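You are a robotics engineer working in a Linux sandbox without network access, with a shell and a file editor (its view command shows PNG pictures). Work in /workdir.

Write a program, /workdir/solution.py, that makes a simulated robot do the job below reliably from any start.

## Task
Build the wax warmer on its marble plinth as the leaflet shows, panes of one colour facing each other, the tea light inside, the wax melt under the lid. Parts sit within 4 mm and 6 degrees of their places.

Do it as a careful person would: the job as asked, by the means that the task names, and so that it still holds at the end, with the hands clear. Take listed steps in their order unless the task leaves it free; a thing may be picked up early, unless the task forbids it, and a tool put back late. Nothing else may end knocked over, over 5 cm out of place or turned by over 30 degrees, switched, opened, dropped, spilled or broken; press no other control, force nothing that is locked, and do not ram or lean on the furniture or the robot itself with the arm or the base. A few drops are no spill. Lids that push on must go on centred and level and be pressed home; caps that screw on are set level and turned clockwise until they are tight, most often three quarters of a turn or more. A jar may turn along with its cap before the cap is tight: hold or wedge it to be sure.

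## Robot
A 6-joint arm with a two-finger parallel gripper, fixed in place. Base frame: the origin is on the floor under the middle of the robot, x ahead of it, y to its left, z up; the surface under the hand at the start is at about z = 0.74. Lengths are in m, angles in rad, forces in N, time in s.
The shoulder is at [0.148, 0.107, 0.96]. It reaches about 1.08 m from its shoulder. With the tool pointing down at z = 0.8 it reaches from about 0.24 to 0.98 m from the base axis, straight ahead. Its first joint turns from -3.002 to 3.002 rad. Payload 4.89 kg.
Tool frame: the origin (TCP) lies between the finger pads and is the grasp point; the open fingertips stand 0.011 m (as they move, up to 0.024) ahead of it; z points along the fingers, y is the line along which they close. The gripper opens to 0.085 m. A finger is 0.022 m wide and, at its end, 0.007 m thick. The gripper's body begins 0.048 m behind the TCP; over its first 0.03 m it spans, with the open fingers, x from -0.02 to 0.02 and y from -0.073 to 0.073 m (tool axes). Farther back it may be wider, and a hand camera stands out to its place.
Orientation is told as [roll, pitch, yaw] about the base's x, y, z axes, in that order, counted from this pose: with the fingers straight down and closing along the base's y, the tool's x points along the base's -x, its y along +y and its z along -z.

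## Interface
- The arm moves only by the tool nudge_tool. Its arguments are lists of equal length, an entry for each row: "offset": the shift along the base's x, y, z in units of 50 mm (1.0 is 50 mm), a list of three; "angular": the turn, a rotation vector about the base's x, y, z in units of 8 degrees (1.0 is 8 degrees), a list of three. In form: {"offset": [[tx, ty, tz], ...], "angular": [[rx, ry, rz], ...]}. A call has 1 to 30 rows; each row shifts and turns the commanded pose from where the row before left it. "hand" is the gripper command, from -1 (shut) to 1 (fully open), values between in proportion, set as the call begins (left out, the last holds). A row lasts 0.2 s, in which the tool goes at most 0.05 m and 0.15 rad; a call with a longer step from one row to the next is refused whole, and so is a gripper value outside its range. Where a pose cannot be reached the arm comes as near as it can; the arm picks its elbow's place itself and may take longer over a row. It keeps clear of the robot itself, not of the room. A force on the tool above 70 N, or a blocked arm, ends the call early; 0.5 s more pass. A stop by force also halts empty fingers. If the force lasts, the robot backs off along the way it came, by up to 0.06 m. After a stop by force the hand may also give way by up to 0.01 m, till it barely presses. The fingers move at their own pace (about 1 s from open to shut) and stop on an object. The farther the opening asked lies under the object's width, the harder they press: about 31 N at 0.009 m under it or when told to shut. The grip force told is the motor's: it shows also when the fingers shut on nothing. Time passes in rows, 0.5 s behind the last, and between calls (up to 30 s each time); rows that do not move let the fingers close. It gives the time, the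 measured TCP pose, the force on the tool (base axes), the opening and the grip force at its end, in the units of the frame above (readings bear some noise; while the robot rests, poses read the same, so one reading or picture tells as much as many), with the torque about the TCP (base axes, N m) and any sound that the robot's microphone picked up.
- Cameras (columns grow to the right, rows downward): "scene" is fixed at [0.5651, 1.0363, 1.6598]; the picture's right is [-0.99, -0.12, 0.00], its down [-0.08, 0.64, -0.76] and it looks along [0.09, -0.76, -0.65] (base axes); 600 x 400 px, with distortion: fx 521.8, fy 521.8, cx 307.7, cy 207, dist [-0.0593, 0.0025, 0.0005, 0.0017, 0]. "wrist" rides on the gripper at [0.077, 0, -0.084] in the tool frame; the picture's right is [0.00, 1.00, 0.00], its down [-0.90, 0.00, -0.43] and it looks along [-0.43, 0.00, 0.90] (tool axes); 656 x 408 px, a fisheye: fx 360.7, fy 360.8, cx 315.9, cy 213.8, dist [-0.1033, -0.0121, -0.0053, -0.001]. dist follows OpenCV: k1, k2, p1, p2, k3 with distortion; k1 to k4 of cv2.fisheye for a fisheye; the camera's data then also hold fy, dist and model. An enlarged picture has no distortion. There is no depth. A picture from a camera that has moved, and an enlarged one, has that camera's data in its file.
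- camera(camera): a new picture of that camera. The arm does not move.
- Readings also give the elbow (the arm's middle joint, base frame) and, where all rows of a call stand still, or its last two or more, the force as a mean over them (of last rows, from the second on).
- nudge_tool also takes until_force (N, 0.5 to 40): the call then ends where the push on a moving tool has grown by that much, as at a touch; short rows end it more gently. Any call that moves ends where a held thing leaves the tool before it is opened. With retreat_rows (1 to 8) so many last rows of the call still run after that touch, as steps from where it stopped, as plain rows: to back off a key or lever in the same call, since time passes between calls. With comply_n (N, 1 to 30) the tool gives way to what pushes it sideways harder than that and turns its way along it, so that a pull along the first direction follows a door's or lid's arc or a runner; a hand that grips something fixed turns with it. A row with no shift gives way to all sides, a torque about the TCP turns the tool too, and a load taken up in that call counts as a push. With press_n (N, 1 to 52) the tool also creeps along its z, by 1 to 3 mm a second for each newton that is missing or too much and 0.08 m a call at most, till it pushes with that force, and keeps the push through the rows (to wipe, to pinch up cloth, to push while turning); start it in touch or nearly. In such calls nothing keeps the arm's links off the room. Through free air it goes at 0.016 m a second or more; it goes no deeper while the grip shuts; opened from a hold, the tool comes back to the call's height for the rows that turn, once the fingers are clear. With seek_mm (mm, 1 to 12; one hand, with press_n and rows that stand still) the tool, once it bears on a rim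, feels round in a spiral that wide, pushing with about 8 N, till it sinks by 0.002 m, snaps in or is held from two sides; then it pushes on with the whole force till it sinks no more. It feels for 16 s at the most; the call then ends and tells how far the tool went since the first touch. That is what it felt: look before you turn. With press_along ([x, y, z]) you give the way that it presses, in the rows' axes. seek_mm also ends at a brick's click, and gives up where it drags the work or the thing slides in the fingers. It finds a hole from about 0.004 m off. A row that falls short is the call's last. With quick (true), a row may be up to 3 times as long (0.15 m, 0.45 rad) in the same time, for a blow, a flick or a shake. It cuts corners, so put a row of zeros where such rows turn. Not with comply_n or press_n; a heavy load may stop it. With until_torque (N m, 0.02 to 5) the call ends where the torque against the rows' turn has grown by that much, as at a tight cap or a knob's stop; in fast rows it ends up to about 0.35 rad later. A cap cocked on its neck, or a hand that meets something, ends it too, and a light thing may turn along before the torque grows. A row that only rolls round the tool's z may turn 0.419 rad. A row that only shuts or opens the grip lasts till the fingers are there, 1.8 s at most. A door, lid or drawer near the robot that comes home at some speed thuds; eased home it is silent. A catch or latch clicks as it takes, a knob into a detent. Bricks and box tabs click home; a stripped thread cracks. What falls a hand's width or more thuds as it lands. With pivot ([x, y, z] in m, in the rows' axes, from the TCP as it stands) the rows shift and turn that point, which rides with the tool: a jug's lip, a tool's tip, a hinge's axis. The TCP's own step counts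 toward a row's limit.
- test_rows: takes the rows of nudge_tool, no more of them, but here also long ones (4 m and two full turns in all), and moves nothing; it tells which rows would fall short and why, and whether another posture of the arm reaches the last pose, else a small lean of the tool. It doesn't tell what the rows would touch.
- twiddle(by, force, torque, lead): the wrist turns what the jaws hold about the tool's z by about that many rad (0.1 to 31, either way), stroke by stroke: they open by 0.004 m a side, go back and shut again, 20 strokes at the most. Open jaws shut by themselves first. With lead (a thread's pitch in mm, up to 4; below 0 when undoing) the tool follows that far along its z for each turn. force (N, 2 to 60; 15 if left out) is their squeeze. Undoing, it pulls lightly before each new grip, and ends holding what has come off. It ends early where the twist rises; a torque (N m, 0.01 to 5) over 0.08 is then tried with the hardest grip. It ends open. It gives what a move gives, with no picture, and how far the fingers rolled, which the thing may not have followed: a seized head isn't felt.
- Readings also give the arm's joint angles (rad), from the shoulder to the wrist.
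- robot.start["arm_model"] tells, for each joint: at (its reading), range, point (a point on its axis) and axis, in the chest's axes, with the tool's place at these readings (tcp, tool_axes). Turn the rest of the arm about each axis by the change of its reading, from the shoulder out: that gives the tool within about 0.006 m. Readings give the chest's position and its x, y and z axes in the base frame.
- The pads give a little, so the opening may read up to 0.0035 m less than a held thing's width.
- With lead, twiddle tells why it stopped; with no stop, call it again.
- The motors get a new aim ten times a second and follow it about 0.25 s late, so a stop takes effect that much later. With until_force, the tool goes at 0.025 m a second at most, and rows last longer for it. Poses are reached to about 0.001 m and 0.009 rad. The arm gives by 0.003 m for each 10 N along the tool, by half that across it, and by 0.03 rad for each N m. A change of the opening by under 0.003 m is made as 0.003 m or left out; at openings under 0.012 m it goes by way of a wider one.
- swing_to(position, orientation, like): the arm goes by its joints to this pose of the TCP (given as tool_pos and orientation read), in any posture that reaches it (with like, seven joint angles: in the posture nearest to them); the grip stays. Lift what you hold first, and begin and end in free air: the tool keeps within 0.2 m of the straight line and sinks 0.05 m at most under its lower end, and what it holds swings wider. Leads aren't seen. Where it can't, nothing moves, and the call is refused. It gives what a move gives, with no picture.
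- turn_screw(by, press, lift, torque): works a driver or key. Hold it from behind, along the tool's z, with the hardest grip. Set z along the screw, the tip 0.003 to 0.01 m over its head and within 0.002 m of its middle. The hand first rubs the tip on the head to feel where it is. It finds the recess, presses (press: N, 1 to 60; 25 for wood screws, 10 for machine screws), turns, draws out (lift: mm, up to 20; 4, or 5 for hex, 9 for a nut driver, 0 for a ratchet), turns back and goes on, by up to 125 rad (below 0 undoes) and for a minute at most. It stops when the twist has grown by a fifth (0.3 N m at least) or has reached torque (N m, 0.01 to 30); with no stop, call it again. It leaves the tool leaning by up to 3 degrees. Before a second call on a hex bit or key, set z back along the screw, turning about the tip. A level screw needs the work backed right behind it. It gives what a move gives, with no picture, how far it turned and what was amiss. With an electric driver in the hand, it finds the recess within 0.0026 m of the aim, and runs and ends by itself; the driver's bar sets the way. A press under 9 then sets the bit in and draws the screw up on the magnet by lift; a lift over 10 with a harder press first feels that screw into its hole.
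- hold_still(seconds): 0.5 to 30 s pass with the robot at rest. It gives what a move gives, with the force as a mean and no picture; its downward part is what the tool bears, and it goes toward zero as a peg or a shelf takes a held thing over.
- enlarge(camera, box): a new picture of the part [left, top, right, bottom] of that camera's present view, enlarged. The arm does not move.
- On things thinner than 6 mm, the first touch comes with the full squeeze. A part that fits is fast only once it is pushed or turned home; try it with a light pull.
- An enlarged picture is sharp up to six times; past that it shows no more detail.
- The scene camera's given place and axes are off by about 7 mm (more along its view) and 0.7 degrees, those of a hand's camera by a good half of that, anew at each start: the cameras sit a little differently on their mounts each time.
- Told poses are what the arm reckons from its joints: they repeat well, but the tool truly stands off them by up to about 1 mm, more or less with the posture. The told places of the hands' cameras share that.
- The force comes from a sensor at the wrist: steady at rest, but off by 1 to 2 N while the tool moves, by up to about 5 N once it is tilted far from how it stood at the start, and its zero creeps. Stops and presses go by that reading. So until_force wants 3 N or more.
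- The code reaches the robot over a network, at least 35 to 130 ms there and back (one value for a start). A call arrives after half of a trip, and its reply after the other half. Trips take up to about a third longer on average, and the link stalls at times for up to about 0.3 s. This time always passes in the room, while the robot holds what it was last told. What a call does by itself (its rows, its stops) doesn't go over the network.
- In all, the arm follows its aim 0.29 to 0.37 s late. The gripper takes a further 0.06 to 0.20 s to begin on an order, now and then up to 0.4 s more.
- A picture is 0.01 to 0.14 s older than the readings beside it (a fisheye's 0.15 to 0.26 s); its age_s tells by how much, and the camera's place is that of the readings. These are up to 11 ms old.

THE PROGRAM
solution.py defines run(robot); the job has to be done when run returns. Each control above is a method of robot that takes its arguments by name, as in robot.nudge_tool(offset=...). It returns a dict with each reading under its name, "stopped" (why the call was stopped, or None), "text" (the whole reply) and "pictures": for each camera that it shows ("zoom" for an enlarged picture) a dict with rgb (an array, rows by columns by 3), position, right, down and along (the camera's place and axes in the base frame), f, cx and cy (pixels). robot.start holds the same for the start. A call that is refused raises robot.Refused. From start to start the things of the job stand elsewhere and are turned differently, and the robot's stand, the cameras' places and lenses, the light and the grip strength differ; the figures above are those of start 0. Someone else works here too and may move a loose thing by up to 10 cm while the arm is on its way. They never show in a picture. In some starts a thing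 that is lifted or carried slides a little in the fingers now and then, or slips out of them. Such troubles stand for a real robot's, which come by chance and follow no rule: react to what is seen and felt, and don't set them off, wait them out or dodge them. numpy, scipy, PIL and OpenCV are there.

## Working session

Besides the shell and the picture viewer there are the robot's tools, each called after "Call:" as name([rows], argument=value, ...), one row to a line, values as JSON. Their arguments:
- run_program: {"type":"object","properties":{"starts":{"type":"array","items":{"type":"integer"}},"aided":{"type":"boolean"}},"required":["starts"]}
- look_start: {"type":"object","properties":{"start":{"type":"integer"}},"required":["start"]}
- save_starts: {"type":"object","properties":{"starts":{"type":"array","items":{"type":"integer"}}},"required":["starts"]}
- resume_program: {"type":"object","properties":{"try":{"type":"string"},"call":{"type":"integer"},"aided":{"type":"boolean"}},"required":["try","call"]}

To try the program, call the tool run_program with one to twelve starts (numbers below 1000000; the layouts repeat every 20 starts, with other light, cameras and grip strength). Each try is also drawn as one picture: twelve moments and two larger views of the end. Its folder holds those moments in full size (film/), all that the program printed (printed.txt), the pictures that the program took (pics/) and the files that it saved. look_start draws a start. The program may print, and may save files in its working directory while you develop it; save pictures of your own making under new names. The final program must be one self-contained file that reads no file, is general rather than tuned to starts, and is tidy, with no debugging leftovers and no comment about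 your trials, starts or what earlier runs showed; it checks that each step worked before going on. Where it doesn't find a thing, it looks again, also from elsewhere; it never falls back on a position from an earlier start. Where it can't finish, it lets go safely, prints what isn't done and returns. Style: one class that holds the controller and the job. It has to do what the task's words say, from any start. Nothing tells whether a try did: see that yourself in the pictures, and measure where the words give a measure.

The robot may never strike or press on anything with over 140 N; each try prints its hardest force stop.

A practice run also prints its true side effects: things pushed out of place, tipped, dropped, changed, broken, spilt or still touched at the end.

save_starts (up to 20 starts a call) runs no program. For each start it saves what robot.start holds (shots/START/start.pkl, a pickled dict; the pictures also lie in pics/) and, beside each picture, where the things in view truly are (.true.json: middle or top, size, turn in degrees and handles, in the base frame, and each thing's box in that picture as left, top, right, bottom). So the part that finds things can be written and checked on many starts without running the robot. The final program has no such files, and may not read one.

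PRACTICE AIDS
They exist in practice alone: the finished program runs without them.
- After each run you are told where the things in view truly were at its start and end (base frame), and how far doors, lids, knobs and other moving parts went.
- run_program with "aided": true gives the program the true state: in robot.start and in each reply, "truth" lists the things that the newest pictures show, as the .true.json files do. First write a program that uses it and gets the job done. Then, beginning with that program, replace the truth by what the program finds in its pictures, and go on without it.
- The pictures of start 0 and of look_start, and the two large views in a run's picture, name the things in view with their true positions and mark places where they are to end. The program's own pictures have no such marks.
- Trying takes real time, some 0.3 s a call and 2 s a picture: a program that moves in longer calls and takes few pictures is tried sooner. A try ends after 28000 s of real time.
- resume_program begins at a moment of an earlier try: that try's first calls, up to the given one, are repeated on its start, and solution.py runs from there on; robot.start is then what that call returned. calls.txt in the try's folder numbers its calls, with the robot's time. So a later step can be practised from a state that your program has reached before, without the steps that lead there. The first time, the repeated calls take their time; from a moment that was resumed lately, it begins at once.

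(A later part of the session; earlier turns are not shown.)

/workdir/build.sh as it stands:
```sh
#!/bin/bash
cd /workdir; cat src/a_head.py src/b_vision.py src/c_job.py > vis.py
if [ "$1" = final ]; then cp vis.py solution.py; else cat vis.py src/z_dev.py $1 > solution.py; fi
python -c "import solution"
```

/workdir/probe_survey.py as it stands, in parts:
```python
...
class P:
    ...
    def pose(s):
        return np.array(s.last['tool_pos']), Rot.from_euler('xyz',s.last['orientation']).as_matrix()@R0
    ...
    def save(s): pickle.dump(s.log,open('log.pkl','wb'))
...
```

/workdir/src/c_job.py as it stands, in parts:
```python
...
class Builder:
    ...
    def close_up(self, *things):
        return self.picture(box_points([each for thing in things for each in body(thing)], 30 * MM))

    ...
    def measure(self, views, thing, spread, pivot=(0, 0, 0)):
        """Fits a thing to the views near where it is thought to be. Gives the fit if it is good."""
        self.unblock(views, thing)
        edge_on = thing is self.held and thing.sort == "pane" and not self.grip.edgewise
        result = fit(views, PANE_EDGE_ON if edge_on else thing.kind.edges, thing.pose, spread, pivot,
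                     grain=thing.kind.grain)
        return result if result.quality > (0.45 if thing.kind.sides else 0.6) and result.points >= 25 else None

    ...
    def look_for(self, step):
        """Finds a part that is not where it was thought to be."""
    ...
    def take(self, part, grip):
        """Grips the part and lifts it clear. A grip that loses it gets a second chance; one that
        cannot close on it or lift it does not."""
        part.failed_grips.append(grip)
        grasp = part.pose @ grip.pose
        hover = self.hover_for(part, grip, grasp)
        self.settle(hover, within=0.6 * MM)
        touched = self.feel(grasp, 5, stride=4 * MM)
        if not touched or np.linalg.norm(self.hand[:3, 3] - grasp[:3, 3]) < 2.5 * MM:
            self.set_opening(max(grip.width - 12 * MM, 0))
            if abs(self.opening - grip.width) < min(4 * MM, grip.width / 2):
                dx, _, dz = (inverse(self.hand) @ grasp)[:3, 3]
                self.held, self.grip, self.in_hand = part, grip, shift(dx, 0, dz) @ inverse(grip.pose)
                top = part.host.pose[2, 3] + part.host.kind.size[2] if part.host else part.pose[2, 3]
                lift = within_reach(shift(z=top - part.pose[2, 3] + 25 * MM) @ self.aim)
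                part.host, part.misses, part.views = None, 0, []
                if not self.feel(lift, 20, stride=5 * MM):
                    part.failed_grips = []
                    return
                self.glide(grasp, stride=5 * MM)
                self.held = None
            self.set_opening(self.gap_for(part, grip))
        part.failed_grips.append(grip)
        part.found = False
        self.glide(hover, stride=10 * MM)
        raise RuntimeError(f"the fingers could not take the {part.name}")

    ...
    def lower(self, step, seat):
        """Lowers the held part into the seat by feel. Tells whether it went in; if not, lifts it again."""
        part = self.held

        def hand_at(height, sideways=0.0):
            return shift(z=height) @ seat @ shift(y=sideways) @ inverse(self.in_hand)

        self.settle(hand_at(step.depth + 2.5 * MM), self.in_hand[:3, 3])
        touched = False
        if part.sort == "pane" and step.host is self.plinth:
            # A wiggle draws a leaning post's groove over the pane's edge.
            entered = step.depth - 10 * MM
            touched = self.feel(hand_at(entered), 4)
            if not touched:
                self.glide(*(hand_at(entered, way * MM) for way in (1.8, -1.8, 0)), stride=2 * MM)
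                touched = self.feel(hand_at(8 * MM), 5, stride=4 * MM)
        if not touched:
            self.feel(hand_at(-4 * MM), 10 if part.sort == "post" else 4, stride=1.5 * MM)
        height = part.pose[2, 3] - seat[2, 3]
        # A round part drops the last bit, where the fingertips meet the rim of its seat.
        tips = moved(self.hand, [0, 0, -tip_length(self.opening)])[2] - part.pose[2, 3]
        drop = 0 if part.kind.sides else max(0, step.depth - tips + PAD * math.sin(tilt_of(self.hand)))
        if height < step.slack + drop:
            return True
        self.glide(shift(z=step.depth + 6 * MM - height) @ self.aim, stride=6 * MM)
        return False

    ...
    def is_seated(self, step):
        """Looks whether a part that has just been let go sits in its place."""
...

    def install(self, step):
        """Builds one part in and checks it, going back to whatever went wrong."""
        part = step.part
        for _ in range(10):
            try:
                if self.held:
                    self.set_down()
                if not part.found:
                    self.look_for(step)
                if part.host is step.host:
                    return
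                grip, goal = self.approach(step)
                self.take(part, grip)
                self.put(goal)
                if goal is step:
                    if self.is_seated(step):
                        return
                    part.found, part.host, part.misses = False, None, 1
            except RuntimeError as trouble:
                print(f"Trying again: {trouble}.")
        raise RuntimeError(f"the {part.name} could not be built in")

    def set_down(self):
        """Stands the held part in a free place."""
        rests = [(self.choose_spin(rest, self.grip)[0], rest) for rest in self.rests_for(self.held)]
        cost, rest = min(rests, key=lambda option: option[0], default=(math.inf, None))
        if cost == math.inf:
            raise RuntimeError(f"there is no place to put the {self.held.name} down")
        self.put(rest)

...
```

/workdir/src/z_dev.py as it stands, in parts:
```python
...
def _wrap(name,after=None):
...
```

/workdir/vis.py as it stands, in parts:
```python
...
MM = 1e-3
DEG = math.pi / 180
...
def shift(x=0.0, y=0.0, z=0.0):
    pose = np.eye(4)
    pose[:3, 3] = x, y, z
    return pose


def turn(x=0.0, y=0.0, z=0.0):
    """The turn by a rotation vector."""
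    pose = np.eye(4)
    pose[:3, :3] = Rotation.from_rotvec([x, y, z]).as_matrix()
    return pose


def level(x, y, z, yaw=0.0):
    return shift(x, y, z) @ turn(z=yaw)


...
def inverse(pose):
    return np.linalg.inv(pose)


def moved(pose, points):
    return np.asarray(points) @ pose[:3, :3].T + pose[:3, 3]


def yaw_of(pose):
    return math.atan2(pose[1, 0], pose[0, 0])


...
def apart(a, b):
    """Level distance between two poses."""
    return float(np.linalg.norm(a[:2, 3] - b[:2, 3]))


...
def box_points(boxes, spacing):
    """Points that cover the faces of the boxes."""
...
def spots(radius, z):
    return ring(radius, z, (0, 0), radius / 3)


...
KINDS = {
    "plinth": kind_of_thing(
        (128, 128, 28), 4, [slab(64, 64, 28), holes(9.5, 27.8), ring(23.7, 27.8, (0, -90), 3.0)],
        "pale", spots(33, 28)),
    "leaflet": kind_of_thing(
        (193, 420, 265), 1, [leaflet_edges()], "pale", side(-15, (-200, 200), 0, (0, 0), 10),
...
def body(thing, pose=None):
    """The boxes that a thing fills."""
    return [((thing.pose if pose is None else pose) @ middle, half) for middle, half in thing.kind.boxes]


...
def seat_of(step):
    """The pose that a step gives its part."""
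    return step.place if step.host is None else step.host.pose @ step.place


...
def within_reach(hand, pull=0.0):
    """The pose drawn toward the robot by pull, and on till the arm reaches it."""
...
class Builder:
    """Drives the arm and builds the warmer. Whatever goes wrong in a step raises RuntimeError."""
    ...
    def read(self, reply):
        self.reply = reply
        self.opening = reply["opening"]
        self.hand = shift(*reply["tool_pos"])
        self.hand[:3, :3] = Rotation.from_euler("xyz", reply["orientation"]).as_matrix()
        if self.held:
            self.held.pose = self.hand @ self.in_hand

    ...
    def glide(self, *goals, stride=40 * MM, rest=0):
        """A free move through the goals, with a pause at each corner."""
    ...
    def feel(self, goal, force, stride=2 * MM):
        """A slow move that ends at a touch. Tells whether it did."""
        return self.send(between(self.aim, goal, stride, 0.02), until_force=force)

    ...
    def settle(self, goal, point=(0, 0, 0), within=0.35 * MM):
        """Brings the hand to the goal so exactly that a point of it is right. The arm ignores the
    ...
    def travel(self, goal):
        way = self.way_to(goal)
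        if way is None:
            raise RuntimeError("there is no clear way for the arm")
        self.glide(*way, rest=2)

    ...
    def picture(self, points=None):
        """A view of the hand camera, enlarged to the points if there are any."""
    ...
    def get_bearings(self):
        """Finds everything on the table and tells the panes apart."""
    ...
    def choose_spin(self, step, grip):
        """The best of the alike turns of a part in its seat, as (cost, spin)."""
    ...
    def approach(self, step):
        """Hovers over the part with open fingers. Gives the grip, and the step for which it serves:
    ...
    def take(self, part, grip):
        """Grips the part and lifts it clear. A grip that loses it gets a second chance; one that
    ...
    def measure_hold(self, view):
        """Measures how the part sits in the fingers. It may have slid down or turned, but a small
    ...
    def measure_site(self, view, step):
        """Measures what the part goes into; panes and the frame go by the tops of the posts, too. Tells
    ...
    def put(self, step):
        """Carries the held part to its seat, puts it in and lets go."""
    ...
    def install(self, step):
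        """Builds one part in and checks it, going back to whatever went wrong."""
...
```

View /workdir/runs/026_start93/film.png

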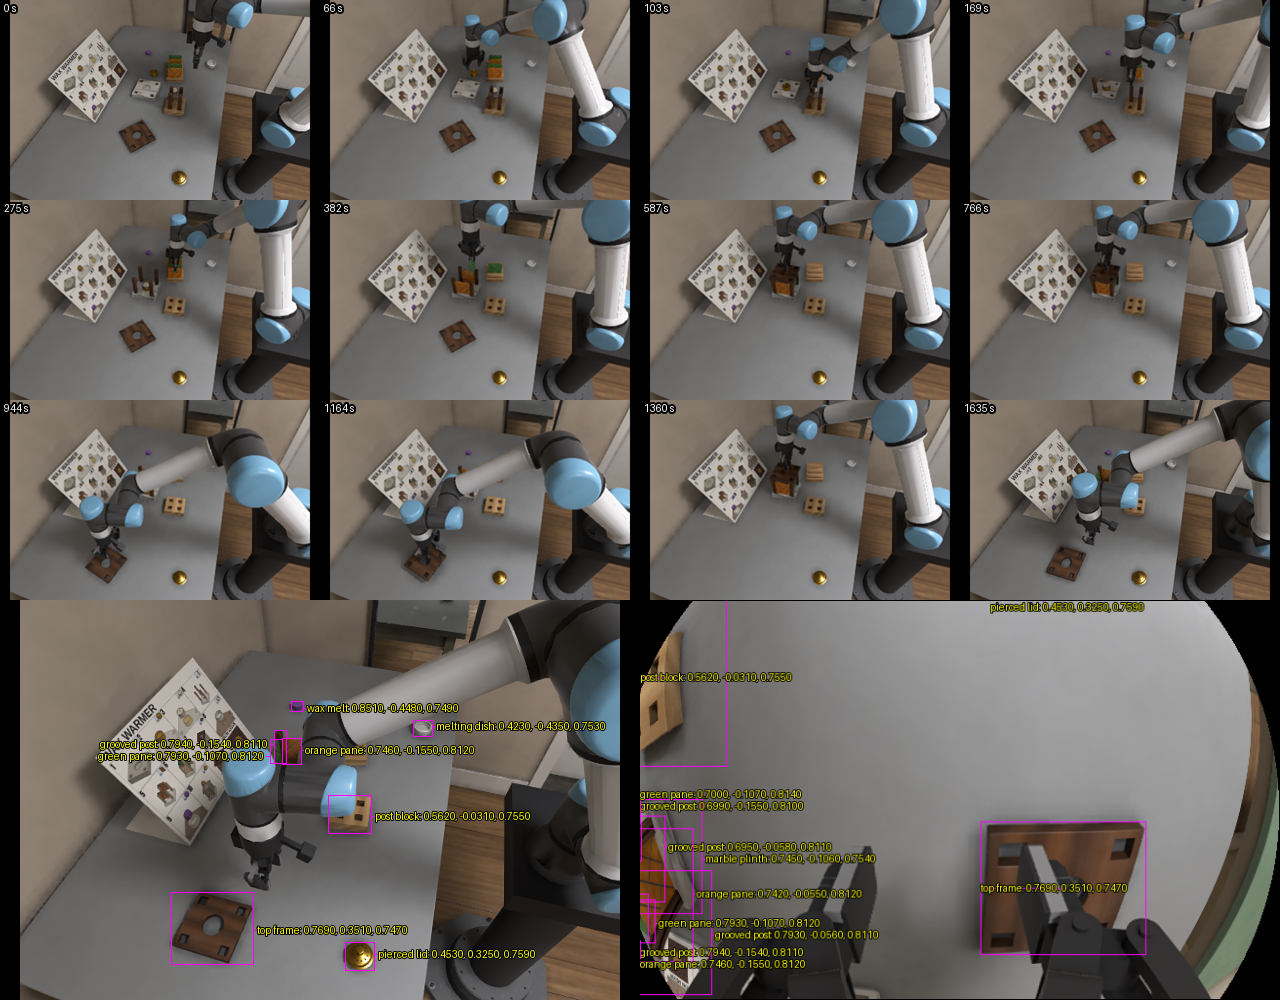

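```bash
cd /workdir && python - <<'E'
from PIL import Image
ims=[Image.open(f'runs/026_start93/fit{n:03d}.jpg').resize((640,640)) for n in (59,66,73,77,78,84)]
o=Image.new('RGB',(1920,1280))
for k,i in enumerate(ims): o.paste(i,(640*(k%3),640*(k//3)))
o.save('/workdir/v93.png')
E
awk '/install post/,/install orange/' runs/026_start93/log.txt | grep -E "lower|feel \(True|3, 3, 4|4.0, 4.0|calib" | cut -c1-150; grep calibrate runs/026_start93/log.txt; sed -n 1,5p runs/026_start93/calls.txt; grep -n -E " 3(69|7[0-9]|8[0-9]|9[0-9])\.[0-9]" runs/026_start93/calls.txt | cut -c1-100 | head -40
```

```text
 146.0   fit#31 562 [4.0, 4.0, 0.0, 0.0, 0.0, 1.5] d [-0.2, 1.0, -0.0, 0.0, 0.0, -0.1] q 0.92 n 88
 156.4   lower post True cpu 0.0
 161.1   fit#32 792 [3, 3, 4, 4, 4, 4] d [-0.5, -0.3, -0.4, 0.4, 0.2, -0.8] q 0.90 n 329
 180.0   fit#38 562 [4.0, 4.0, 0.0, 0.0, 0.0, 1.5] d [0.4, -0.5, 0.0, 0.0, -0.0, 0.0] q 0.86 n 84
 188.9   lower post True cpu 0.0
 193.6   fit#39 792 [3, 3, 4, 4, 4, 4] d [-0.1, 0.8, -0.2, 0.5, 0.2, -0.8] q 0.88 n 354
 217.3   fit#45 562 [4.0, 4.0, 0.0, 0.0, 0.0, 1.5] d [-0.4, 0.5, -0.0, 0.0, -0.0, -0.1] q 0.66 n 173
 225.0   feel (True, 'left', [0.1, -0.5, 3.9], 'F', [0.0, 0.0, 0.2], [0.01, 0.05, 0.01]) cpu 0.0
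 225.0   lower post True cpu 0.0
 229.2   fit#46 792 [3, 3, 4, 4, 4, 4] d [0.5, 0.0, -0.0, 0.5, 0.0, 0.9] q 0.87 n 357
 246.2   fit#52 562 [4.0, 4.0, 0.0, 0.0, 0.0, 1.5] d [0.2, -0.4, 0.0, 0.0, -0.0, 0.0] q 0.70 n 160
 256.7   lower post True cpu 0.0
 261.6   fit#53 792 [3, 3, 4, 4, 4, 4] d [-0.2, 0.4, -0.1, 0.5, 0.1, -0.4] q 0.89 n 329
  39.0   calibrate_camera (True, [-0.7, 3.5, 5.1, -0.1, 0.1, 0.4], [745.5, -105.8, 740.0, 0.0, 0.0, 0.8]) cpu 2.6
1 1.5 s nudge_tool
2 2.6 s nudge_tool
3 5.6 s nudge_tool
4 5.7 s camera
5 8.2 s nudge_tool
175:175 369.2 s nudge_tool
176:176 371.3 s nudge_tool
177:177 373.2 s nudge_tool
178:178 377.5 s nudge_tool
179:179 381.0 s nudge_tool
180:180 382.4 s nudge_tool
181:181 382.5 s enlarge
182:182 385.3 s nudge_tool
183:183 386.9 s nudge_tool
184:184 388.4 s nudge_tool
185:185 390.6 s nudge_tool
186:186 392.5 s nudge_tool
187:187 397.9 s nudge_tool
188:188 399.9 s nudge_tool
```

View /workdir/v93.png

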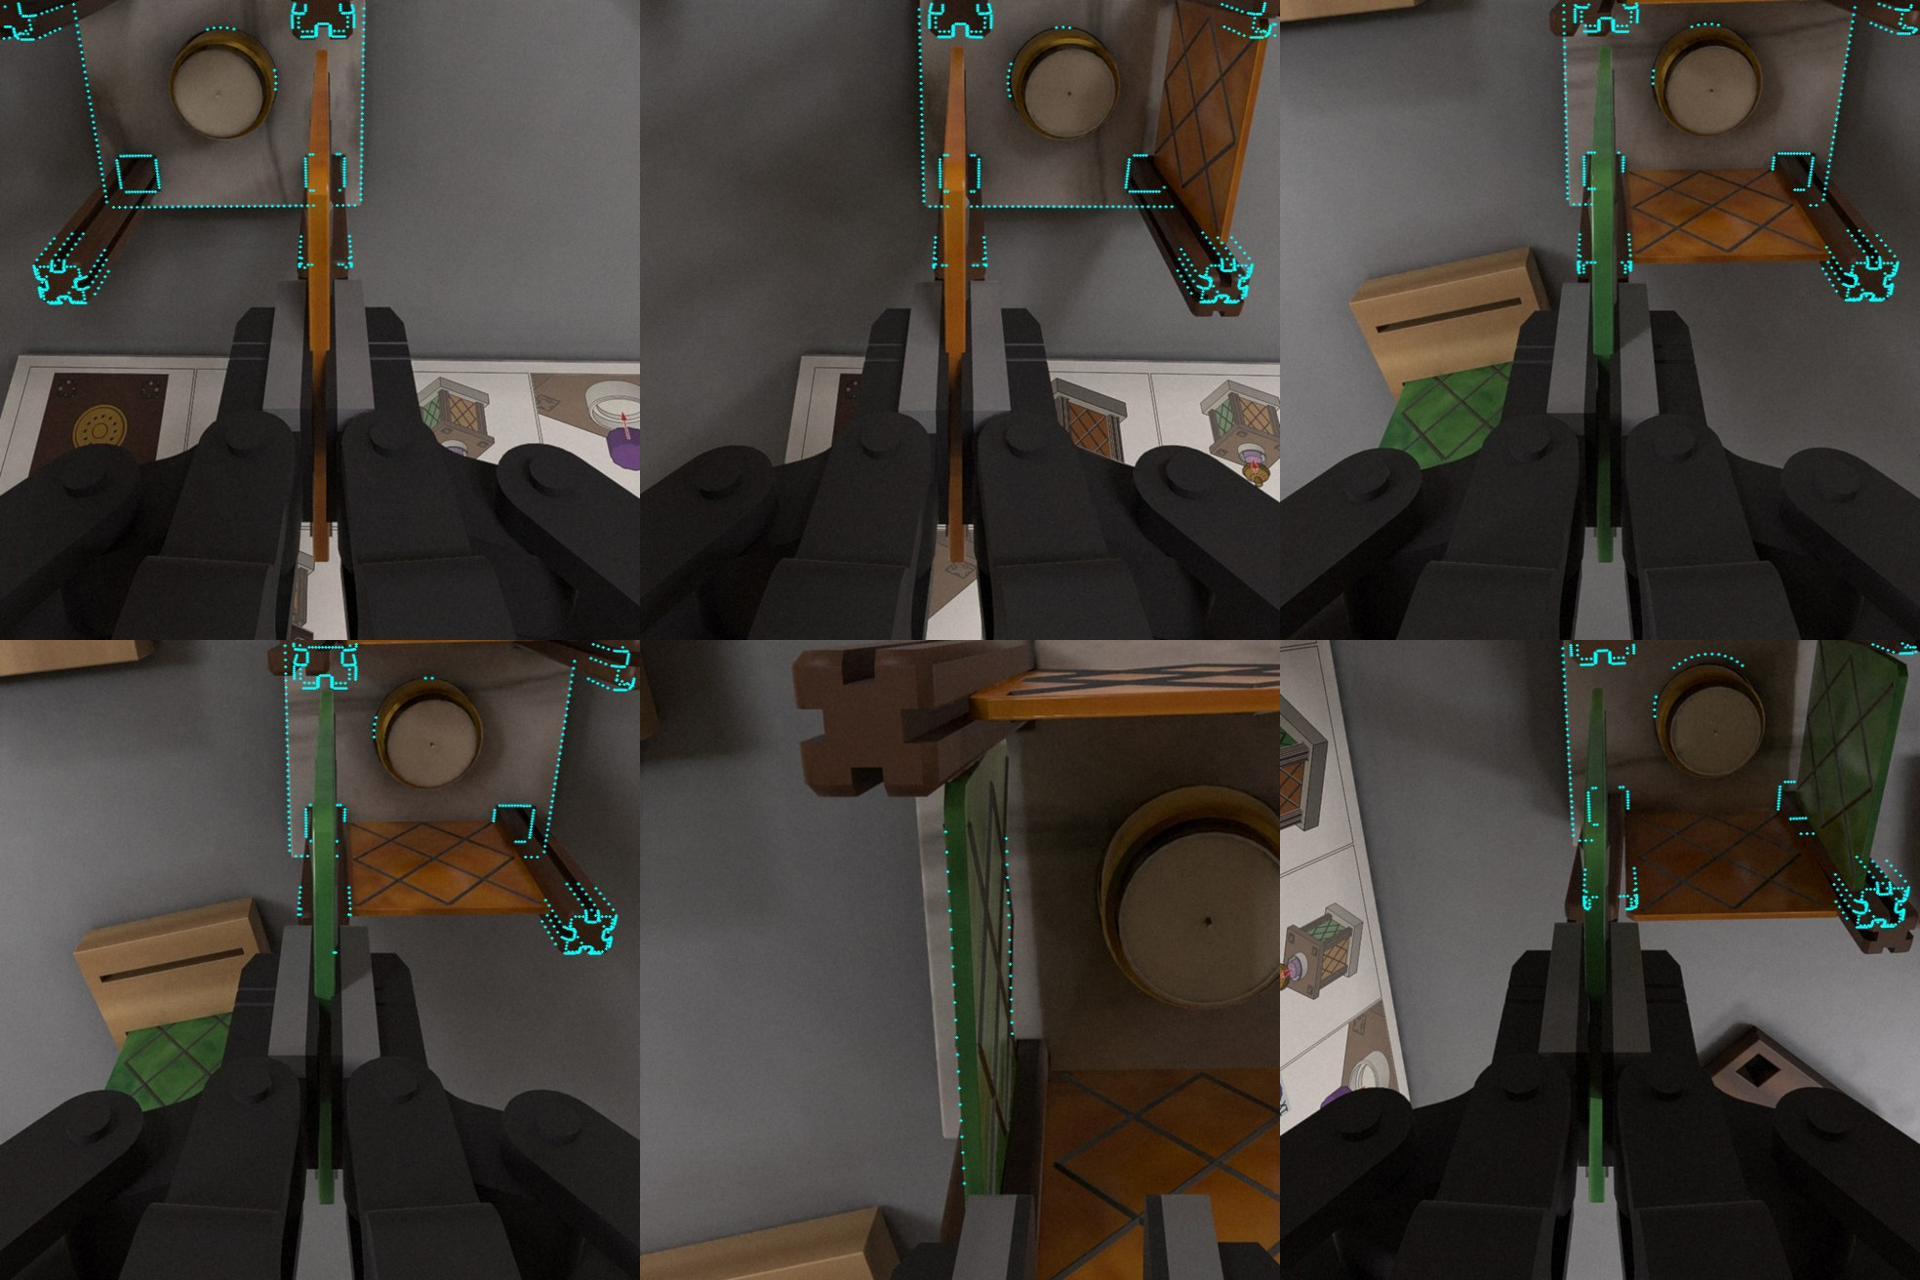

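```bash
cd /workdir && cat > t42.py <<'E'
import glob,re,ast,numpy as np,sys
rows=[]
for f in sorted(sum([glob.glob(f'runs/{r}_*/log.txt') for r in sys.argv[1:]],[])):
    L=open(f).read().split('\n'); fe=[]
    for l in L:
        if ' settle ' in l: fe=[]
        if '  feel (' in l: fe.append(ast.literal_eval(l[l.index('('):l.rindex(')')+1]))
        if ' lower ' in l and 'pane' in l and len(fe)>=2:
            F=[np.array(x[4]) for x in fe]; M=[np.array(x[5]) for x in fe]
            rows.append((np.linalg.norm((F[1]-F[0])[:2]),np.linalg.norm((M[1]-M[0])[:2]),np.linalg.norm((F[-1]-F[0])[:2]),np.linalg.norm((M[-1]-M[0])[:2]),fe[-1][2][2],len(fe),f[5:16],l[:34]))
a=np.array([r[:5] for r in rows]); print(len(a)); print(np.percentile(a,[0,50,90,95,99],axis=0).round(2))
for r in sorted(rows,key=lambda r:-r[1])[:22]: print(np.round(r[:5],2),*r[5:])
print()
for r in sorted(rows,key=lambda r:-r[4])[:12]: print(np.round(r[:5],2),*r[5:])
E
python t42.py 017 024 025 026; grep -n -E " 2(7[0-9]|8[0-9]|9[0-9])\.[0-9]" runs/026_start93/calls.txt | cut -c1-100 | head -40; cat probe.sh; cat src/p4.py; head -c 700 shots/0/pics/*scene.true.json
```

```text
195
[[0.   0.   0.   0.   1.9 ]
 [0.45 0.06 0.45 0.07 4.1 ]
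 [0.91 0.14 0.93 0.13 4.5 ]
 [1.26 0.16 1.3  0.17 4.83]
 [2.96 0.27 2.33 0.24 9.02]]
[2.7 0.4 2.7 0.4 1.9] 2 026_start93  397.9   lower green pane True cpu
[2.12 0.28 1.62 0.29 4.2 ] 3 026_start98  341.1   lower orange pane True cp
[3.3  0.27 2.31 0.16 8.2 ] 3 026_start93  484.8   lower green pane True cpu
[1.94 0.22 1.94 0.22 4.7 ] 2 026_start93  447.1   lower green pane False cp
[2.94 0.22 0.   0.07 8.9 ] 3 026_start93  294.4   lower orange pane True cp
[1.51 0.21 0.94 0.08 4.  ] 3 026_start94  425.9   lower green pane True cpu
[1.4  0.2  0.67 0.07 3.3 ] 3 024_start64  424.5   lower green pane True cpu
[1.26 0.19 0.92 0.15 4.1 ] 3 025_start83  388.0   lower green pane True cpu
[1.25 0.18 0.1  0.02 3.7 ] 3 026_start89  377.1   lower green pane True cpu
[0.91 0.17 0.32 0.03 4.4 ] 3 025_start79  341.3   lower orange pane True cp
[1.13 0.16 1.1  0.2  4.  ] 3 026_start90  330.7   lower orange pane True cp
[ 4.2   0.16  4.2   0.16 10.9 ] 2 026_start93  466.0   lower green pane False cp
[1.06 0.15 2.02 0.23 4.2 ] 3 017_start58  378.7   lower green pane True cpu
[0.9  0.15 0.67 0.1  4.1 ] 3 025_start87  396.2   lower green pane True cpu
[1.08 0.14 0.64 0.08 5.2 ] 3 017_start56  303.8   lower orange pane True cp
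[0.81 0.14 0.32 0.05 3.7 ] 3 017_start58  296.6   lower orange pane True cp
[0.85 0.14 1.   0.13 4.1 ] 3 017_start61  309.4   lower orange pane True cp
[0.54 0.14 0.57 0.09 4.  ] 3 024_start75  486.8   lower green pane True cpu
[0.95 0.14 0.98 0.13 3.8 ] 3 017_start53  488.5   lower green pane True cpu
[0.82 0.14 0.6  0.11 4.2 ] 3 026_start99  345.2   lower orange pane True cp
[1.08 0.14 0.4  0.08 4.  ] 3 017_start62  340.1   lower orange pane True cp
[0.85 0.14 0.98 0.11 3.8 ] 3 025_start77  449.8   lower green pane True cpu

[ 2.2   0.09  2.2   0.09 22.9 ] 2 026_start93  381.0   lower green pane False cp
[ 4.2   0.16  4.2   0.16 10.9 ] 2 026_start93  466.0   lower green pane False cp
[2.94 0.22 0.   0.07 8.9 ] 3 026_start93  294.4   lower orange pane True cp
[3.3  0.27 2.31 0.16 8.2 ] 3 026_start93  484.8   lower green pane True cpu
[0.28 0.04 0.51 0.09 6.8 ] 3 025_start76  392.8   lower orange pane True cp
[0.2  0.02 0.61 0.07 6.7 ] 3 026_start99  432.5   lower green pane True cpu
[1.08 0.14 0.64 0.08 5.2 ] 3 017_start56  303.8   lower orange pane True cp
[0.1  0.02 0.92 0.12 5.1 ] 3 017_start57  367.0   lower green pane True cpu
[0.2  0.02 0.22 0.05 5.  ] 3 017_start59  336.8   lower orange pane True cp
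[0.42 0.04 0.5  0.1  4.9 ] 3 017_start59  297.0   lower orange pane True cp
[0.14 0.03 0.92 0.15 4.8 ] 3 017_start57  412.0   lower green pane True cpu
[0.28 0.05 1.3  0.18 4.7 ] 3 017_start55  350.4   lower orange pane True cp
129:129 272.4 s nudge_tool
130:130 274.6 s nudge_tool
131:131 277.1 s nudge_tool
132:132 280.3 s nudge_tool
133:133 280.4 s enlarge
134:134 283.3 s nudge_tool
135:135 285.4 s nudge_tool
136:136 287.4 s nudge_tool
137:137 292.5 s nudge_tool
138:138 294.4 s nudge_tool
139:139 296.1 s nudge_tool
140:140 298.6 s nudge_tool
#!/bin/bash
# usage: probe.sh "('post',)" "('post',)"
cd /workdir; cat src/p3.py src/p4.py | sed "s/^SORTS=.*/SORTS=$1; ONLY=$2/" > src/p.py; ./build.sh src/p.py; sed -i 's/        for _ in range(10):$/        for _ in range(6):/' solution.py

# ---- probe: only some sorts are dropped; the run goes on after a failure
SORTS=('pane',); ONLY=('post','pane')
def _work(self):
    RNG[0]=np.random.default_rng(int(abs(self.robot.start['pictures']['wrist']['rgb'].astype(int).sum()))%100000)
    for t in self.loose+self.posts+self.panes:
        if t.sort in SORTS: TODO.add(id(t))
    self.get_bearings()
    for step in self.steps():
        if step.part.sort not in ONLY: continue
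        try:
            self.install(step); step.part.fitted=True
            if step.part.sort in SORTS: print('OK',step.part.name)
        except RuntimeError as e:
            print('FAILED',e)
            if self.held: break
    self.withdraw()
Builder.work=_work
{"time_s": 0.0, "things": [{"name": "marble plinth", "centre": [0.599, -0.003, 0.754], "size": [0.128, 0.128, 0.028], "yaw": -107.0, "tilt": 0, "foot_top_z": [0.74, 0.768], "box": [319, 188, 382, 237]}, {"name": "grooved post", "centre": [0.799, 0.057, 0.81], "size": [0.018, 0.018, 0.124], "yaw": -96.0, "tilt": 0, "foot_top_z": [0.748, 0.872], "box": [264, 184, 276, 220]}, {"name": "grooved post", "centre": [0.794, 0.009, 0.81], "size": [0.018, 0.018, 0.124], "yaw": -96.0, "tilt": 0, "foot_top_z": [0.748, 0.872], "box": [270, 172, 281, 208]}, {"name": "grooved post", "centre": [0.847, 0.052, 0.81], "size": [0.018, 0.018, 0.124], "yaw": -96.0, "tilt": 0, "foot_top_z": [0.748, 0.872], "box": [
```

```bash
cd /workdir && cat > src/p5.py <<'E'

# ---- probe: capture range of the wiggle
def _work(self):
    self.get_bearings()
    steps=self.steps()
    for step in steps[2:6]:
        self.install(step); step.part.fitted=True
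    step=steps[6]; part=step.part
    grip,goal=self.approach(step); self.take(part,grip)
    spin=self.choose_spin(step,grip)[1]; seat=seat_of(step)@spin
    self.travel(shift(z=step.depth+25*MM)@seat@inverse(self.in_hand))
    site=moved(seat,spots(35,step.depth/MM)[:,:3])
    view=self.picture(np.vstack([box_points(body(part),30*MM),site])); self.measure_hold(view); self.measure_site(view,step)
    seat=seat_of(step)@spin
    for name,ways,stride in (('now',(1.8,-1.8,0),2),('3/2',(3,-3,0),2),('3/1',(3,-3,0),1),('4/1.5',(4,-4,0),1.5)):
        out=[]
        for off in (-3.5,-2.5,-1.5,0,1.5,2.5,3.5):
            def hand_at(h,s=0.0): return shift(z=h)@seat@shift(y=s+off*MM)@inverse(self.in_hand)
            self.settle(hand_at(step.depth+2.5*MM),self.in_hand[:3,3])
            e=step.depth-10*MM
            if self.feel(hand_at(e),4): out.append('%+.1f:top'%off)
            else:
                self.glide(*(hand_at(e,w*MM) for w in ways),stride=stride*MM)
                self.glide(hand_at(e,-off*MM),stride=1*MM) if False else None
                self.feel(hand_at(55*MM),5,stride=4*MM)
                T=self.robot.camera(camera='scene')['truth']; T=T['things'] if isinstance(T,dict) else T
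                res=[]
                for t in T:
                    if t['name']=='grooved post':
                        p=moved(inverse(seat),t['centre'])*1e3
                        if abs(p[1])<20: res.append((round(abs(p[0])-46,1),t['tilt']))
                out.append('%+.1f:%s'%(off,'/'.join('%.0f'%a for a,b in res)))
            self.glide(hand_at(step.depth+8*MM),stride=8*MM)
        print(name,' '.join(out))
    self.put(step)
Builder.work=_work
E
./build.sh src/p5.py
```

```text
(no output)
```

Call:
run_program(starts=[93,98], aided=true)

```text
start 93: the program ran to its end; ended at 648 s after 329 calls; force stops 0; side effects: none; picture: runs/027_start93/film.png
truly, at the start (base frame, m): marble plinth middle [0.745, -0.106, 0.754], turned 91.0 degrees; grooved post middle [0.535, -0.01, 0.81], turned -83.0 degrees; grooved post middle [0.541, -0.058, 0.81], turned -83.0 degrees; grooved post middle [0.583, -0.004, 0.81], turned -83.0 degrees; grooved post middle [0.588, -0.052, 0.81], turned -83.0 degrees; orange pane middle [0.614, -0.238, 0.792], turned 14.0 degrees; green pane middle [0.624, -0.276, 0.792], turned 14.0 degrees; orange pane middle [0.633, -0.315, 0.792], turned 14.0 degrees; green pane middle [0.643, -0.354, 0.792], turned 14.0 degrees; top frame middle [0.691, 0.184, 0.747], turned -41.0 degrees; candle cup middle [0.748, -0.252, 0.751], turned 137.0 degrees; cream tea light middle [0.594, -0.146, 0.747], turned 8.0 degrees; melting dish middle [0.423, -0.435, 0.753], turned -18.0 degrees; wax melt middle [0.851, -0.448, 0.749], turned -26.0 degrees; pierced lid middle [0.453, 0.325, 0.759], turned 25.0 degrees; post block middle [0.562, -0.031, 0.755], turned -83.0 degrees
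truly, at the end (base frame, m): marble plinth middle [0.745, -0.106, 0.754], turned 91.0 degrees; grooved post middle [0.698, -0.061, 0.81], turned 1.0 degrees; grooved post middle [0.699, -0.153, 0.81], turned -90.0 degrees; grooved post middle [0.79, -0.059, 0.81], turned -90.0 degrees; grooved post middle [0.792, -0.152, 0.81], turned -89.0 degrees; orange pane middle [0.744, -0.059, 0.812], turned 1.0 degrees; green pane middle [0.624, -0.276, 0.792], turned 14.0 degrees; orange pane middle [0.633, -0.315, 0.792], turned 14.0 degrees; green pane middle [0.643, -0.354, 0.792], turned 14.0 degrees; top frame middle [0.691, 0.184, 0.747], turned -41.0 degrees; candle cup middle [0.748, -0.252, 0.751], turned 137.0 degrees; cream tea light middle [0.594, -0.146, 0.747], turned 8.0 degrees; melting dish middle [0.423, -0.435, 0.753], turned -18.0 degrees; wax melt middle [0.851, -0.448, 0.749], turned -26.0 degrees; pierced lid middle [0.453, 0.325, 0.759], turned 25.0 degrees; post block middle [0.562, -0.031, 0.755], turned -83.0 degrees
now -3.5:3/-1 -2.5:3/-1 -1.5:-0/-1 +0.0:-0/-1 +1.5:3/2 +2.5:3/2 +3.5:3/2
3/2 -3.5:-0/-1 -2.5:-0/-1 -1.5:-0/-1 +0.0:-0/-1 +1.5:-0/-1 +2.5:3/2 +3.5:3/2
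3/1 -3.5:-0/-1 -2.5:1/-1 -1.5:-0/-1 +0.0:-0/-1 +1.5:-0/-1 +2.5:-0/-1 +3.5:3/2
4/1.5 -3.5:-0/-1 -2.5:-0/-1 -1.5:-0/-1 +0.0:1/-1 +1.5:1/-1 +2.5:1/-1 +3.5:3/1

start 98: the program ran to its end; ended at 644 s after 329 calls; force stops 0; side effects: none; picture: runs/027_start98/film.png
truly, at the start (base frame, m): marble plinth middle [0.442, -0.091, 0.754], turned 180.0 degrees; grooved post middle [0.547, 0.102, 0.81], turned -87.0 degrees; grooved post middle [0.549, 0.054, 0.81], turned -87.0 degrees; grooved post middle [0.595, 0.104, 0.81], turned -87.0 degrees; grooved post middle [0.597, 0.056, 0.81], turned -87.0 degrees; orange pane middle [0.638, -0.137, 0.792], turned 13.0 degrees; green pane middle [0.647, -0.176, 0.792], turned 13.0 degrees; orange pane middle [0.656, -0.215, 0.792], turned 13.0 degrees; green pane middle [0.665, -0.254, 0.792], turned 13.0 degrees; top frame middle [0.724, 0.058, 0.747], turned -109.0 degrees; candle cup middle [0.482, -0.408, 0.751], turned -53.0 degrees; cream tea light middle [0.592, -0.429, 0.747], turned -124.0 degrees; melting dish middle [0.687, -0.463, 0.753], turned 13.0 degrees; wax melt middle [0.631, -0.342, 0.749], turned -139.0 degrees; pierced lid middle [0.721, 0.371, 0.759], turned -27.0 degrees
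truly, at the end (base frame, m): marble plinth middle [0.442, -0.091, 0.754], turned 180.0 degrees; grooved post middle [0.396, -0.045, 0.81], turned 0.0 degrees; grooved post middle [0.396, -0.137, 0.81], turned -90.0 degrees; grooved post middle [0.488, -0.046, 0.81], turned -91.0 degrees; grooved post middle [0.488, -0.137, 0.81], turned -90.0 degrees; orange pane middle [0.638, -0.137, 0.792], turned 13.0 degrees; green pane middle [0.647, -0.176, 0.792], turned 13.0 degrees; orange pane middle [0.442, -0.045, 0.812], turned 0.0 degrees; green pane middle [0.665, -0.254, 0.792], turned 13.0 degrees; top frame middle [0.724, 0.058, 0.747], turned -109.0 degrees; candle cup middle [0.482, -0.408, 0.751], turned -53.0 degrees; cream tea light middle [0.592, -0.429, 0.747], turned -124.0 degrees; melting dish middle [0.687, -0.463, 0.753], turned 13.0 degrees; wax melt middle [0.631, -0.342, 0.749], turned -139.0 degrees; pierced lid middle [0.721, 0.371, 0.759], turned -27.0 degrees; post block middle [0.572, 0.079, 0.755], turned -87.0 degrees
now -3.5:3/1 -2.5:3/1 -1.5:1/2 +0.0:1/-1 +1.5:1/-1 +2.5:1/1 +3.5:3/1
3/2 -3.5:3/1 -2.5:-0/-1 -1.5:1/-1 +0.0:1/-1 +1.5:1/-1 +2.5:1/-1 +3.5:1/-1
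3/1 -3.5:-0/-1 -2.5:1/-1 -1.5:1/-1 +0.0:1/-1 +1.5:1/-1 +2.5:1/-1 +3.5:1/-1
4/1.5 -3.5:1/-1 -2.5:1/-1 -1.5:1/-1 +0.0:1/-1 +1.5:1/-1 +2.5:-0/-1 +3.5:3/-1
```

```bash
cd /workdir && python - <<'E'
p='src/c_job.py'; s=open(p).read()
old='''for way in (1.8, -1.8, 0)), stride=2 * MM)'''
new='''for way in (3, -3, 0)), stride=1 * MM)'''
assert old in s; s=s.replace(old,new)
old='''                top = part.host.pose[2, 3] + part.host.kind.size[2] if part.host else part.pose[2, 3]
'''
new='''                holder = self.posts[0] if part.host is self.plinth else part.host
                top = holder.pose[2, 3] + holder.kind.size[2] if holder else part.pose[2, 3]
'''
assert old in s; s=s.replace(old,new)
old=s[s.index("    def install(self, step):"):s.index("    def set_down(self):")]
new='''    def post_leans(self):
        """Looks from above whether a post leans, as it does when a pane has missed its groove."""
        self.travel(within_reach(level(*self.plinth.pose[:2, 3], 0.98, yaw_of(self.aim)) @ shift(35 * MM)))
        view = self.close_up(*self.posts)
        top = shift(z=KINDS["post"].size[2])
        fits = [(post, self.measure([view], post, (0, 0, 0, 4, 4, 3))) for post in self.posts]
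        return any(result and apart(result.pose @ top, post.pose @ top) > 3.3 * MM for post, result in fits)

    def install(self, step):
        """Builds one part in and checks it, going back to whatever went wrong."""
        part = step.part
        for _ in range(12):
            try:
                if self.held:
                    self.set_down()
                if not part.found:
                    self.look_for(step)
                if part.host is step.host:
                    if part.sort != "pane" or not self.post_leans():
                        return
                    print(f"Trying again: the {part.name} is not in its grooves.")
                grip, goal = self.approach(step)
                self.take(part, grip)
                self.put(goal)
                if goal is step and not self.is_seated(step):
                    part.found, part.host, part.misses = False, None, 1
            except RuntimeError as trouble:
                print(f"Trying again: {trouble}.")
        raise RuntimeError(f"the {part.name} could not be built in")

'''
s=s.replace(old,new)
open(p,'w').write(s)
E
cat >> src/z_dev.py <<'E'
_wrap('post_leans',lambda s,a,r:r)
E
cat > src/p6.py <<'E'

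# ---- probe: the first insertion of each pane is made off the groove with no wiggle
DONE=set(); _lower=Builder.lower; _glide=Builder.glide; MUTE=[False]
def glide(self,*g,**k):
    if MUTE[0] and len(g)==3: return
    return _glide(self,*g,**k)
def lower(self,step,seat):
    if step.part.sort=='pane' and id(step.part) not in DONE:
        k=len(DONE); DONE.add(id(step.part)); MUTE[0]=True
        off=[shift(y=2.2*MM),shift(y=1.5*MM)@turn(z=2*DEG),shift(y=-2.2*MM),shift(y=-1.5*MM)@turn(z=2*DEG)][k]
        try: return _lower(self,step,seat@off)
        finally: MUTE[0]=False
    return _lower(self,step,seat)
Builder.lower=lower; Builder.glide=glide
_pl=Builder.post_leans
def post_leans(self):
    r=_pl(self); T=self.reply.get('truth'); T=self.robot.camera(camera='wrist')['truth']; T=T['things'] if isinstance(T,dict) else T
    print('leans',r,[t['tilt'] for t in T if t['name']=='grooved post']); return r
Builder.post_leans=post_leans
def _work(self):
    self.get_bearings()
    for step in self.steps()[2:11]:
        self.install(step); step.part.fitted=True
Builder.work=_work
E
./build.sh src/p6.py
```

```text
(no output)
```

Call:
run_program(starts=[93,98,92,91], aided=true)

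```text
start 93: the program ran to its end; ended at 511 s after 245 calls; force stops 0; side effects: none; picture: runs/028_start93/film.png
truly, at the start (base frame, m): marble plinth middle [0.745, -0.106, 0.754], turned 91.0 degrees; grooved post middle [0.535, -0.01, 0.81], turned -83.0 degrees; grooved post middle [0.541, -0.058, 0.81], turned -83.0 degrees; grooved post middle [0.583, -0.004, 0.81], turned -83.0 degrees; grooved post middle [0.588, -0.052, 0.81], turned -83.0 degrees; orange pane middle [0.614, -0.238, 0.792], turned 14.0 degrees; green pane middle [0.624, -0.276, 0.792], turned 14.0 degrees; orange pane middle [0.633, -0.315, 0.792], turned 14.0 degrees; green pane middle [0.643, -0.354, 0.792], turned 14.0 degrees; top frame middle [0.691, 0.184, 0.747], turned -41.0 degrees; candle cup middle [0.748, -0.252, 0.751], turned 137.0 degrees; cream tea light middle [0.594, -0.146, 0.747], turned 8.0 degrees; melting dish middle [0.423, -0.435, 0.753], turned -18.0 degrees; wax melt middle [0.851, -0.448, 0.749], turned -26.0 degrees; pierced lid middle [0.453, 0.325, 0.759], turned 25.0 degrees; post block middle [0.562, -0.031, 0.755], turned -83.0 degrees
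truly, at the end (base frame, m): marble plinth middle [0.745, -0.106, 0.754], turned 91.0 degrees; grooved post middle [0.698, -0.06, 0.81], turned 1.0 degrees; grooved post middle [0.7, -0.152, 0.81], turned -89.0 degrees; grooved post middle [0.79, -0.059, 0.81], turned -90.0 degrees; grooved post middle [0.792, -0.151, 0.81], turned -89.0 degrees; orange pane middle [0.743, -0.059, 0.812], turned 1.0 degrees; green pane middle [0.791, -0.105, 0.812], turned -88.0 degrees; orange pane middle [0.746, -0.152, 0.812], turned 0.0 degrees; green pane middle [0.7, -0.106, 0.812], turned -89.0 degrees; top frame middle [0.745, -0.104, 0.863], turned 1.0 degrees; candle cup middle [0.748, -0.252, 0.751], turned 137.0 degrees; cream tea light middle [0.594, -0.146, 0.747], turned 8.0 degrees; melting dish middle [0.423, -0.435, 0.753], turned -18.0 degrees; wax melt middle [0.851, -0.448, 0.749], turned -26.0 degrees; pierced lid middle [0.453, 0.325, 0.759], turned 25.0 degrees; pane stand middle [0.629, -0.296, 0.753], turned 14.0 degrees
leans False [0, 0, 0, 0]
leans True [0, 3, 0, 3]
Trying again: the orange pane is not in its grooves.
leans False [0, 0, 0, 0]
leans False [0, 0, 1, 0]
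leans False [0, 0, 0, 0]

start 98: the program ran to its end; ended at 519 s after 252 calls; force stops 0; side effects: none; picture: runs/028_start98/film.png
truly, at the start (base frame, m): marble plinth middle [0.442, -0.091, 0.754], turned 180.0 degrees; grooved post middle [0.547, 0.102, 0.81], turned -87.0 degrees; grooved post middle [0.549, 0.054, 0.81], turned -87.0 degrees; grooved post middle [0.595, 0.104, 0.81], turned -87.0 degrees; grooved post middle [0.597, 0.056, 0.81], turned -87.0 degrees; orange pane middle [0.638, -0.137, 0.792], turned 13.0 degrees; green pane middle [0.647, -0.176, 0.792], turned 13.0 degrees; orange pane middle [0.656, -0.215, 0.792], turned 13.0 degrees; green pane middle [0.665, -0.254, 0.792], turned 13.0 degrees; top frame middle [0.724, 0.058, 0.747], turned -109.0 degrees; candle cup middle [0.482, -0.408, 0.751], turned -53.0 degrees; cream tea light middle [0.592, -0.429, 0.747], turned -124.0 degrees; melting dish middle [0.687, -0.463, 0.753], turned 13.0 degrees; wax melt middle [0.631, -0.342, 0.749], turned -139.0 degrees; pierced lid middle [0.721, 0.371, 0.759], turned -27.0 degrees
truly, at the end (base frame, m): marble plinth middle [0.442, -0.091, 0.754], turned 180.0 degrees; grooved post middle [0.396, -0.045, 0.81], turned 0.0 degrees; grooved post middle [0.396, -0.137, 0.81], turned -91.0 degrees; grooved post middle [0.488, -0.045, 0.81], turned -90.0 degrees; grooved post middle [0.488, -0.138, 0.81], turned -90.0 degrees; orange pane middle [0.441, -0.138, 0.812], turned -1.0 degrees; green pane middle [0.488, -0.093, 0.812], turned 90.0 degrees; orange pane middle [0.442, -0.045, 0.812], turned 0.0 degrees; green pane middle [0.397, -0.091, 0.812], turned 90.0 degrees; top frame middle [0.442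, -0.092, 0.863], turned -90.0 degrees; candle cup middle [0.482, -0.408, 0.751], turned -53.0 degrees; cream tea light middle [0.592, -0.429, 0.747], turned -124.0 degrees; melting dish middle [0.687, -0.463, 0.753], turned 13.0 degrees; wax melt middle [0.631, -0.342, 0.749], turned -139.0 degrees; pierced lid middle [0.721, 0.371, 0.759], turned -27.0 degrees; pane stand middle [0.651, -0.196, 0.753], turned 13.0 degrees
leans False [0, 0, 0, 0]
leans False [0, 0, 0, 0]
leans False [0, 0, 0, 0]
leans True [2, 1, 3, 3]
Trying again: the green pane is not in its grooves.
leans False [0, 0, 0, 0]

start 92: the program ran to its end; ended at 626 s after 301 calls; force stops 0; side effects: none; picture: runs/028_start92/film.png
truly, at the start (base frame, m): marble plinth middle [0.84, 0.028, 0.754], turned 81.0 degrees; grooved post middle [0.589, 0.083, 0.81], turned -97.0 degrees; grooved post middle [0.583, 0.036, 0.81], turned -97.0 degrees; grooved post middle [0.636, 0.078, 0.81], turned -97.0 degrees; grooved post middle [0.631, 0.03, 0.81], turned -97.0 degrees; orange pane middle [0.607, -0.107, 0.792], turned 19.0 degrees; green pane middle [0.62, -0.145, 0.792], turned 19.0 degrees; orange pane middle [0.633, -0.183, 0.792], turned 19.0 degrees; green pane middle [0.646, -0.22, 0.792], turned 19.0 degrees; top frame middle [0.675, 0.245, 0.747], turned 6.0 degrees; candle cup middle [0.738, -0.435, 0.751], turned -48.0 degrees; cream tea light middle [0.446, -0.256, 0.747], turned -67.0 degrees; melting dish middle [0.804, -0.591, 0.753], turned 173.0 degrees; wax melt middle [0.751, -0.201, 0.749], turned 160.0 degrees; pierced lid middle [0.803, 0.35, 0.759], turned 28.0 degrees; post block middle [0.61, 0.057, 0.755], turned -97.0 degrees
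truly, at the end (base frame, m): marble plinth middle [0.84, 0.027, 0.754], turned 81.0 degrees; grooved post middle [0.803, 0.08, 0.81], turned 172.0 degrees; grooved post middle [0.788, -0.01, 0.81], turned -99.0 degrees; grooved post middle [0.893, 0.066, 0.81], turned -99.0 degrees; grooved post middle [0.879, -0.025, 0.81], turned -99.0 degrees; orange pane middle [0.832, -0.018, 0.812], turned -9.0 degrees; green pane middle [0.886, 0.02, 0.812], turned 80.0 degrees; orange pane middle [0.847, 0.074, 0.812], turned -9.0 degrees; green pane middle [0.796, 0.035, 0.812], turned 81.0 degrees; top frame middle [0.841, 0.028, 0.863], turned -9.0 degrees; candle cup middle [0.738, -0.435, 0.751], turned -48.0 degrees; cream tea light middle [0.446, -0.256, 0.747], turned -67.0 degrees; melting dish middle [0.804, -0.591, 0.753], turned 173.0 degrees; wax melt middle [0.751, -0.201, 0.749], turned 160.0 degrees; pierced lid middle [0.803, 0.35, 0.759], turned 28.0 degrees; leaflet middle [1.071, -0.064, 0.873], turned -96.0 degrees
Trying again: the orange pane has left the fingers.
leans False [0, 0, 0, 0]
leans True [0, 3, 0, 3]
Trying again: the orange pane is not in its grooves.
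Trying again: the orange pane is not where it was.
leans True [0, 3, 0, 3]
Trying again: the orange pane is not in its grooves.
leans False [0, 0, 0, 0]
leans False [0, 0, 0, 0]
leans True [2, 2, 3, 3]
Trying again: the green pane is not in its grooves.
leans False [0, 0, 0, 0]

start 91: the program ran to its end; ended at 508 s after 233 calls; force stops 0; side effects: none; picture: runs/028_start91/film.png
truly, at the start (base frame, m): marble plinth middle [0.83, -0.24, 0.754], turned -115.0 degrees; grooved post middle [0.632, 0.014, 0.81], turned -84.0 degrees; grooved post middle [0.637, -0.034, 0.81], turned -84.0 degrees; grooved post middle [0.68, 0.019, 0.81], turned -84.0 degrees; grooved post middle [0.685, -0.028, 0.81], turned -84.0 degrees; orange pane middle [0.582, -0.211, 0.792], turned -32.0 degrees; green pane middle [0.56, -0.245, 0.792], turned -32.0 degrees; orange pane middle [0.539, -0.279, 0.792], turned -32.0 degrees; green pane middle [0.518, -0.313, 0.792], turned -32.0 degrees; top frame middle [0.715, 0.168, 0.747], turned 4.0 degrees; candle cup middle [0.819, -0.479, 0.751], turned 71.0 degrees; cream tea light middle [0.616, -0.447, 0.747], turned -91.0 degrees; melting dish middle [0.621, -0.567, 0.753], turned -122.0 degrees; wax melt middle [0.854, -0.568, 0.749], turned 8.0 degrees; pierced lid middle [0.479, 0.207, 0.759], turned 15.0 degrees; pane stand middle [0.55, -0.262, 0.753], turned -32.0 degrees
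truly, at the end (base frame, m): marble plinth middle [0.83, -0.24, 0.754], turned -115.0 degrees; grooved post middle [0.807, -0.18, 0.81], turned -25.0 degrees; grooved post middle [0.77, -0.263, 0.81], turned -115.0 degrees; grooved post middle [0.892, -0.217, 0.81], turned -114.0 degrees; grooved post middle [0.853, -0.302, 0.81], turned -115.0 degrees; orange pane middle [0.849, -0.198, 0.812], turned -24.0 degrees; green pane middle [0.873, -0.26, 0.812], turned 66.0 degrees; orange pane middle [0.811, -0.282, 0.812], turned -25.0 degrees; green pane middle [0.789, -0.221, 0.812], turned 66.0 degrees; top frame middle [0.83, -0.24, 0.863], turned -25.0 degrees; candle cup middle [0.819, -0.479, 0.751], turned 71.0 degrees; cream tea light middle [0.616, -0.447, 0.747], turned -91.0 degrees; melting dish middle [0.621, -0.567, 0.753], turned -122.0 degrees; wax melt middle [0.854, -0.568, 0.749], turned 8.0 degrees; pierced lid middle [0.479, 0.207, 0.759], turned 15.0 degrees; pane stand middle [0.55, -0.262, 0.753], turned -32.0 degrees
leans False [0, 0, 0, 0]
leans False [0, 0, 0, 0]
leans False [0, 0, 0, 0]
leans False [0, 0, 0, 0]
```

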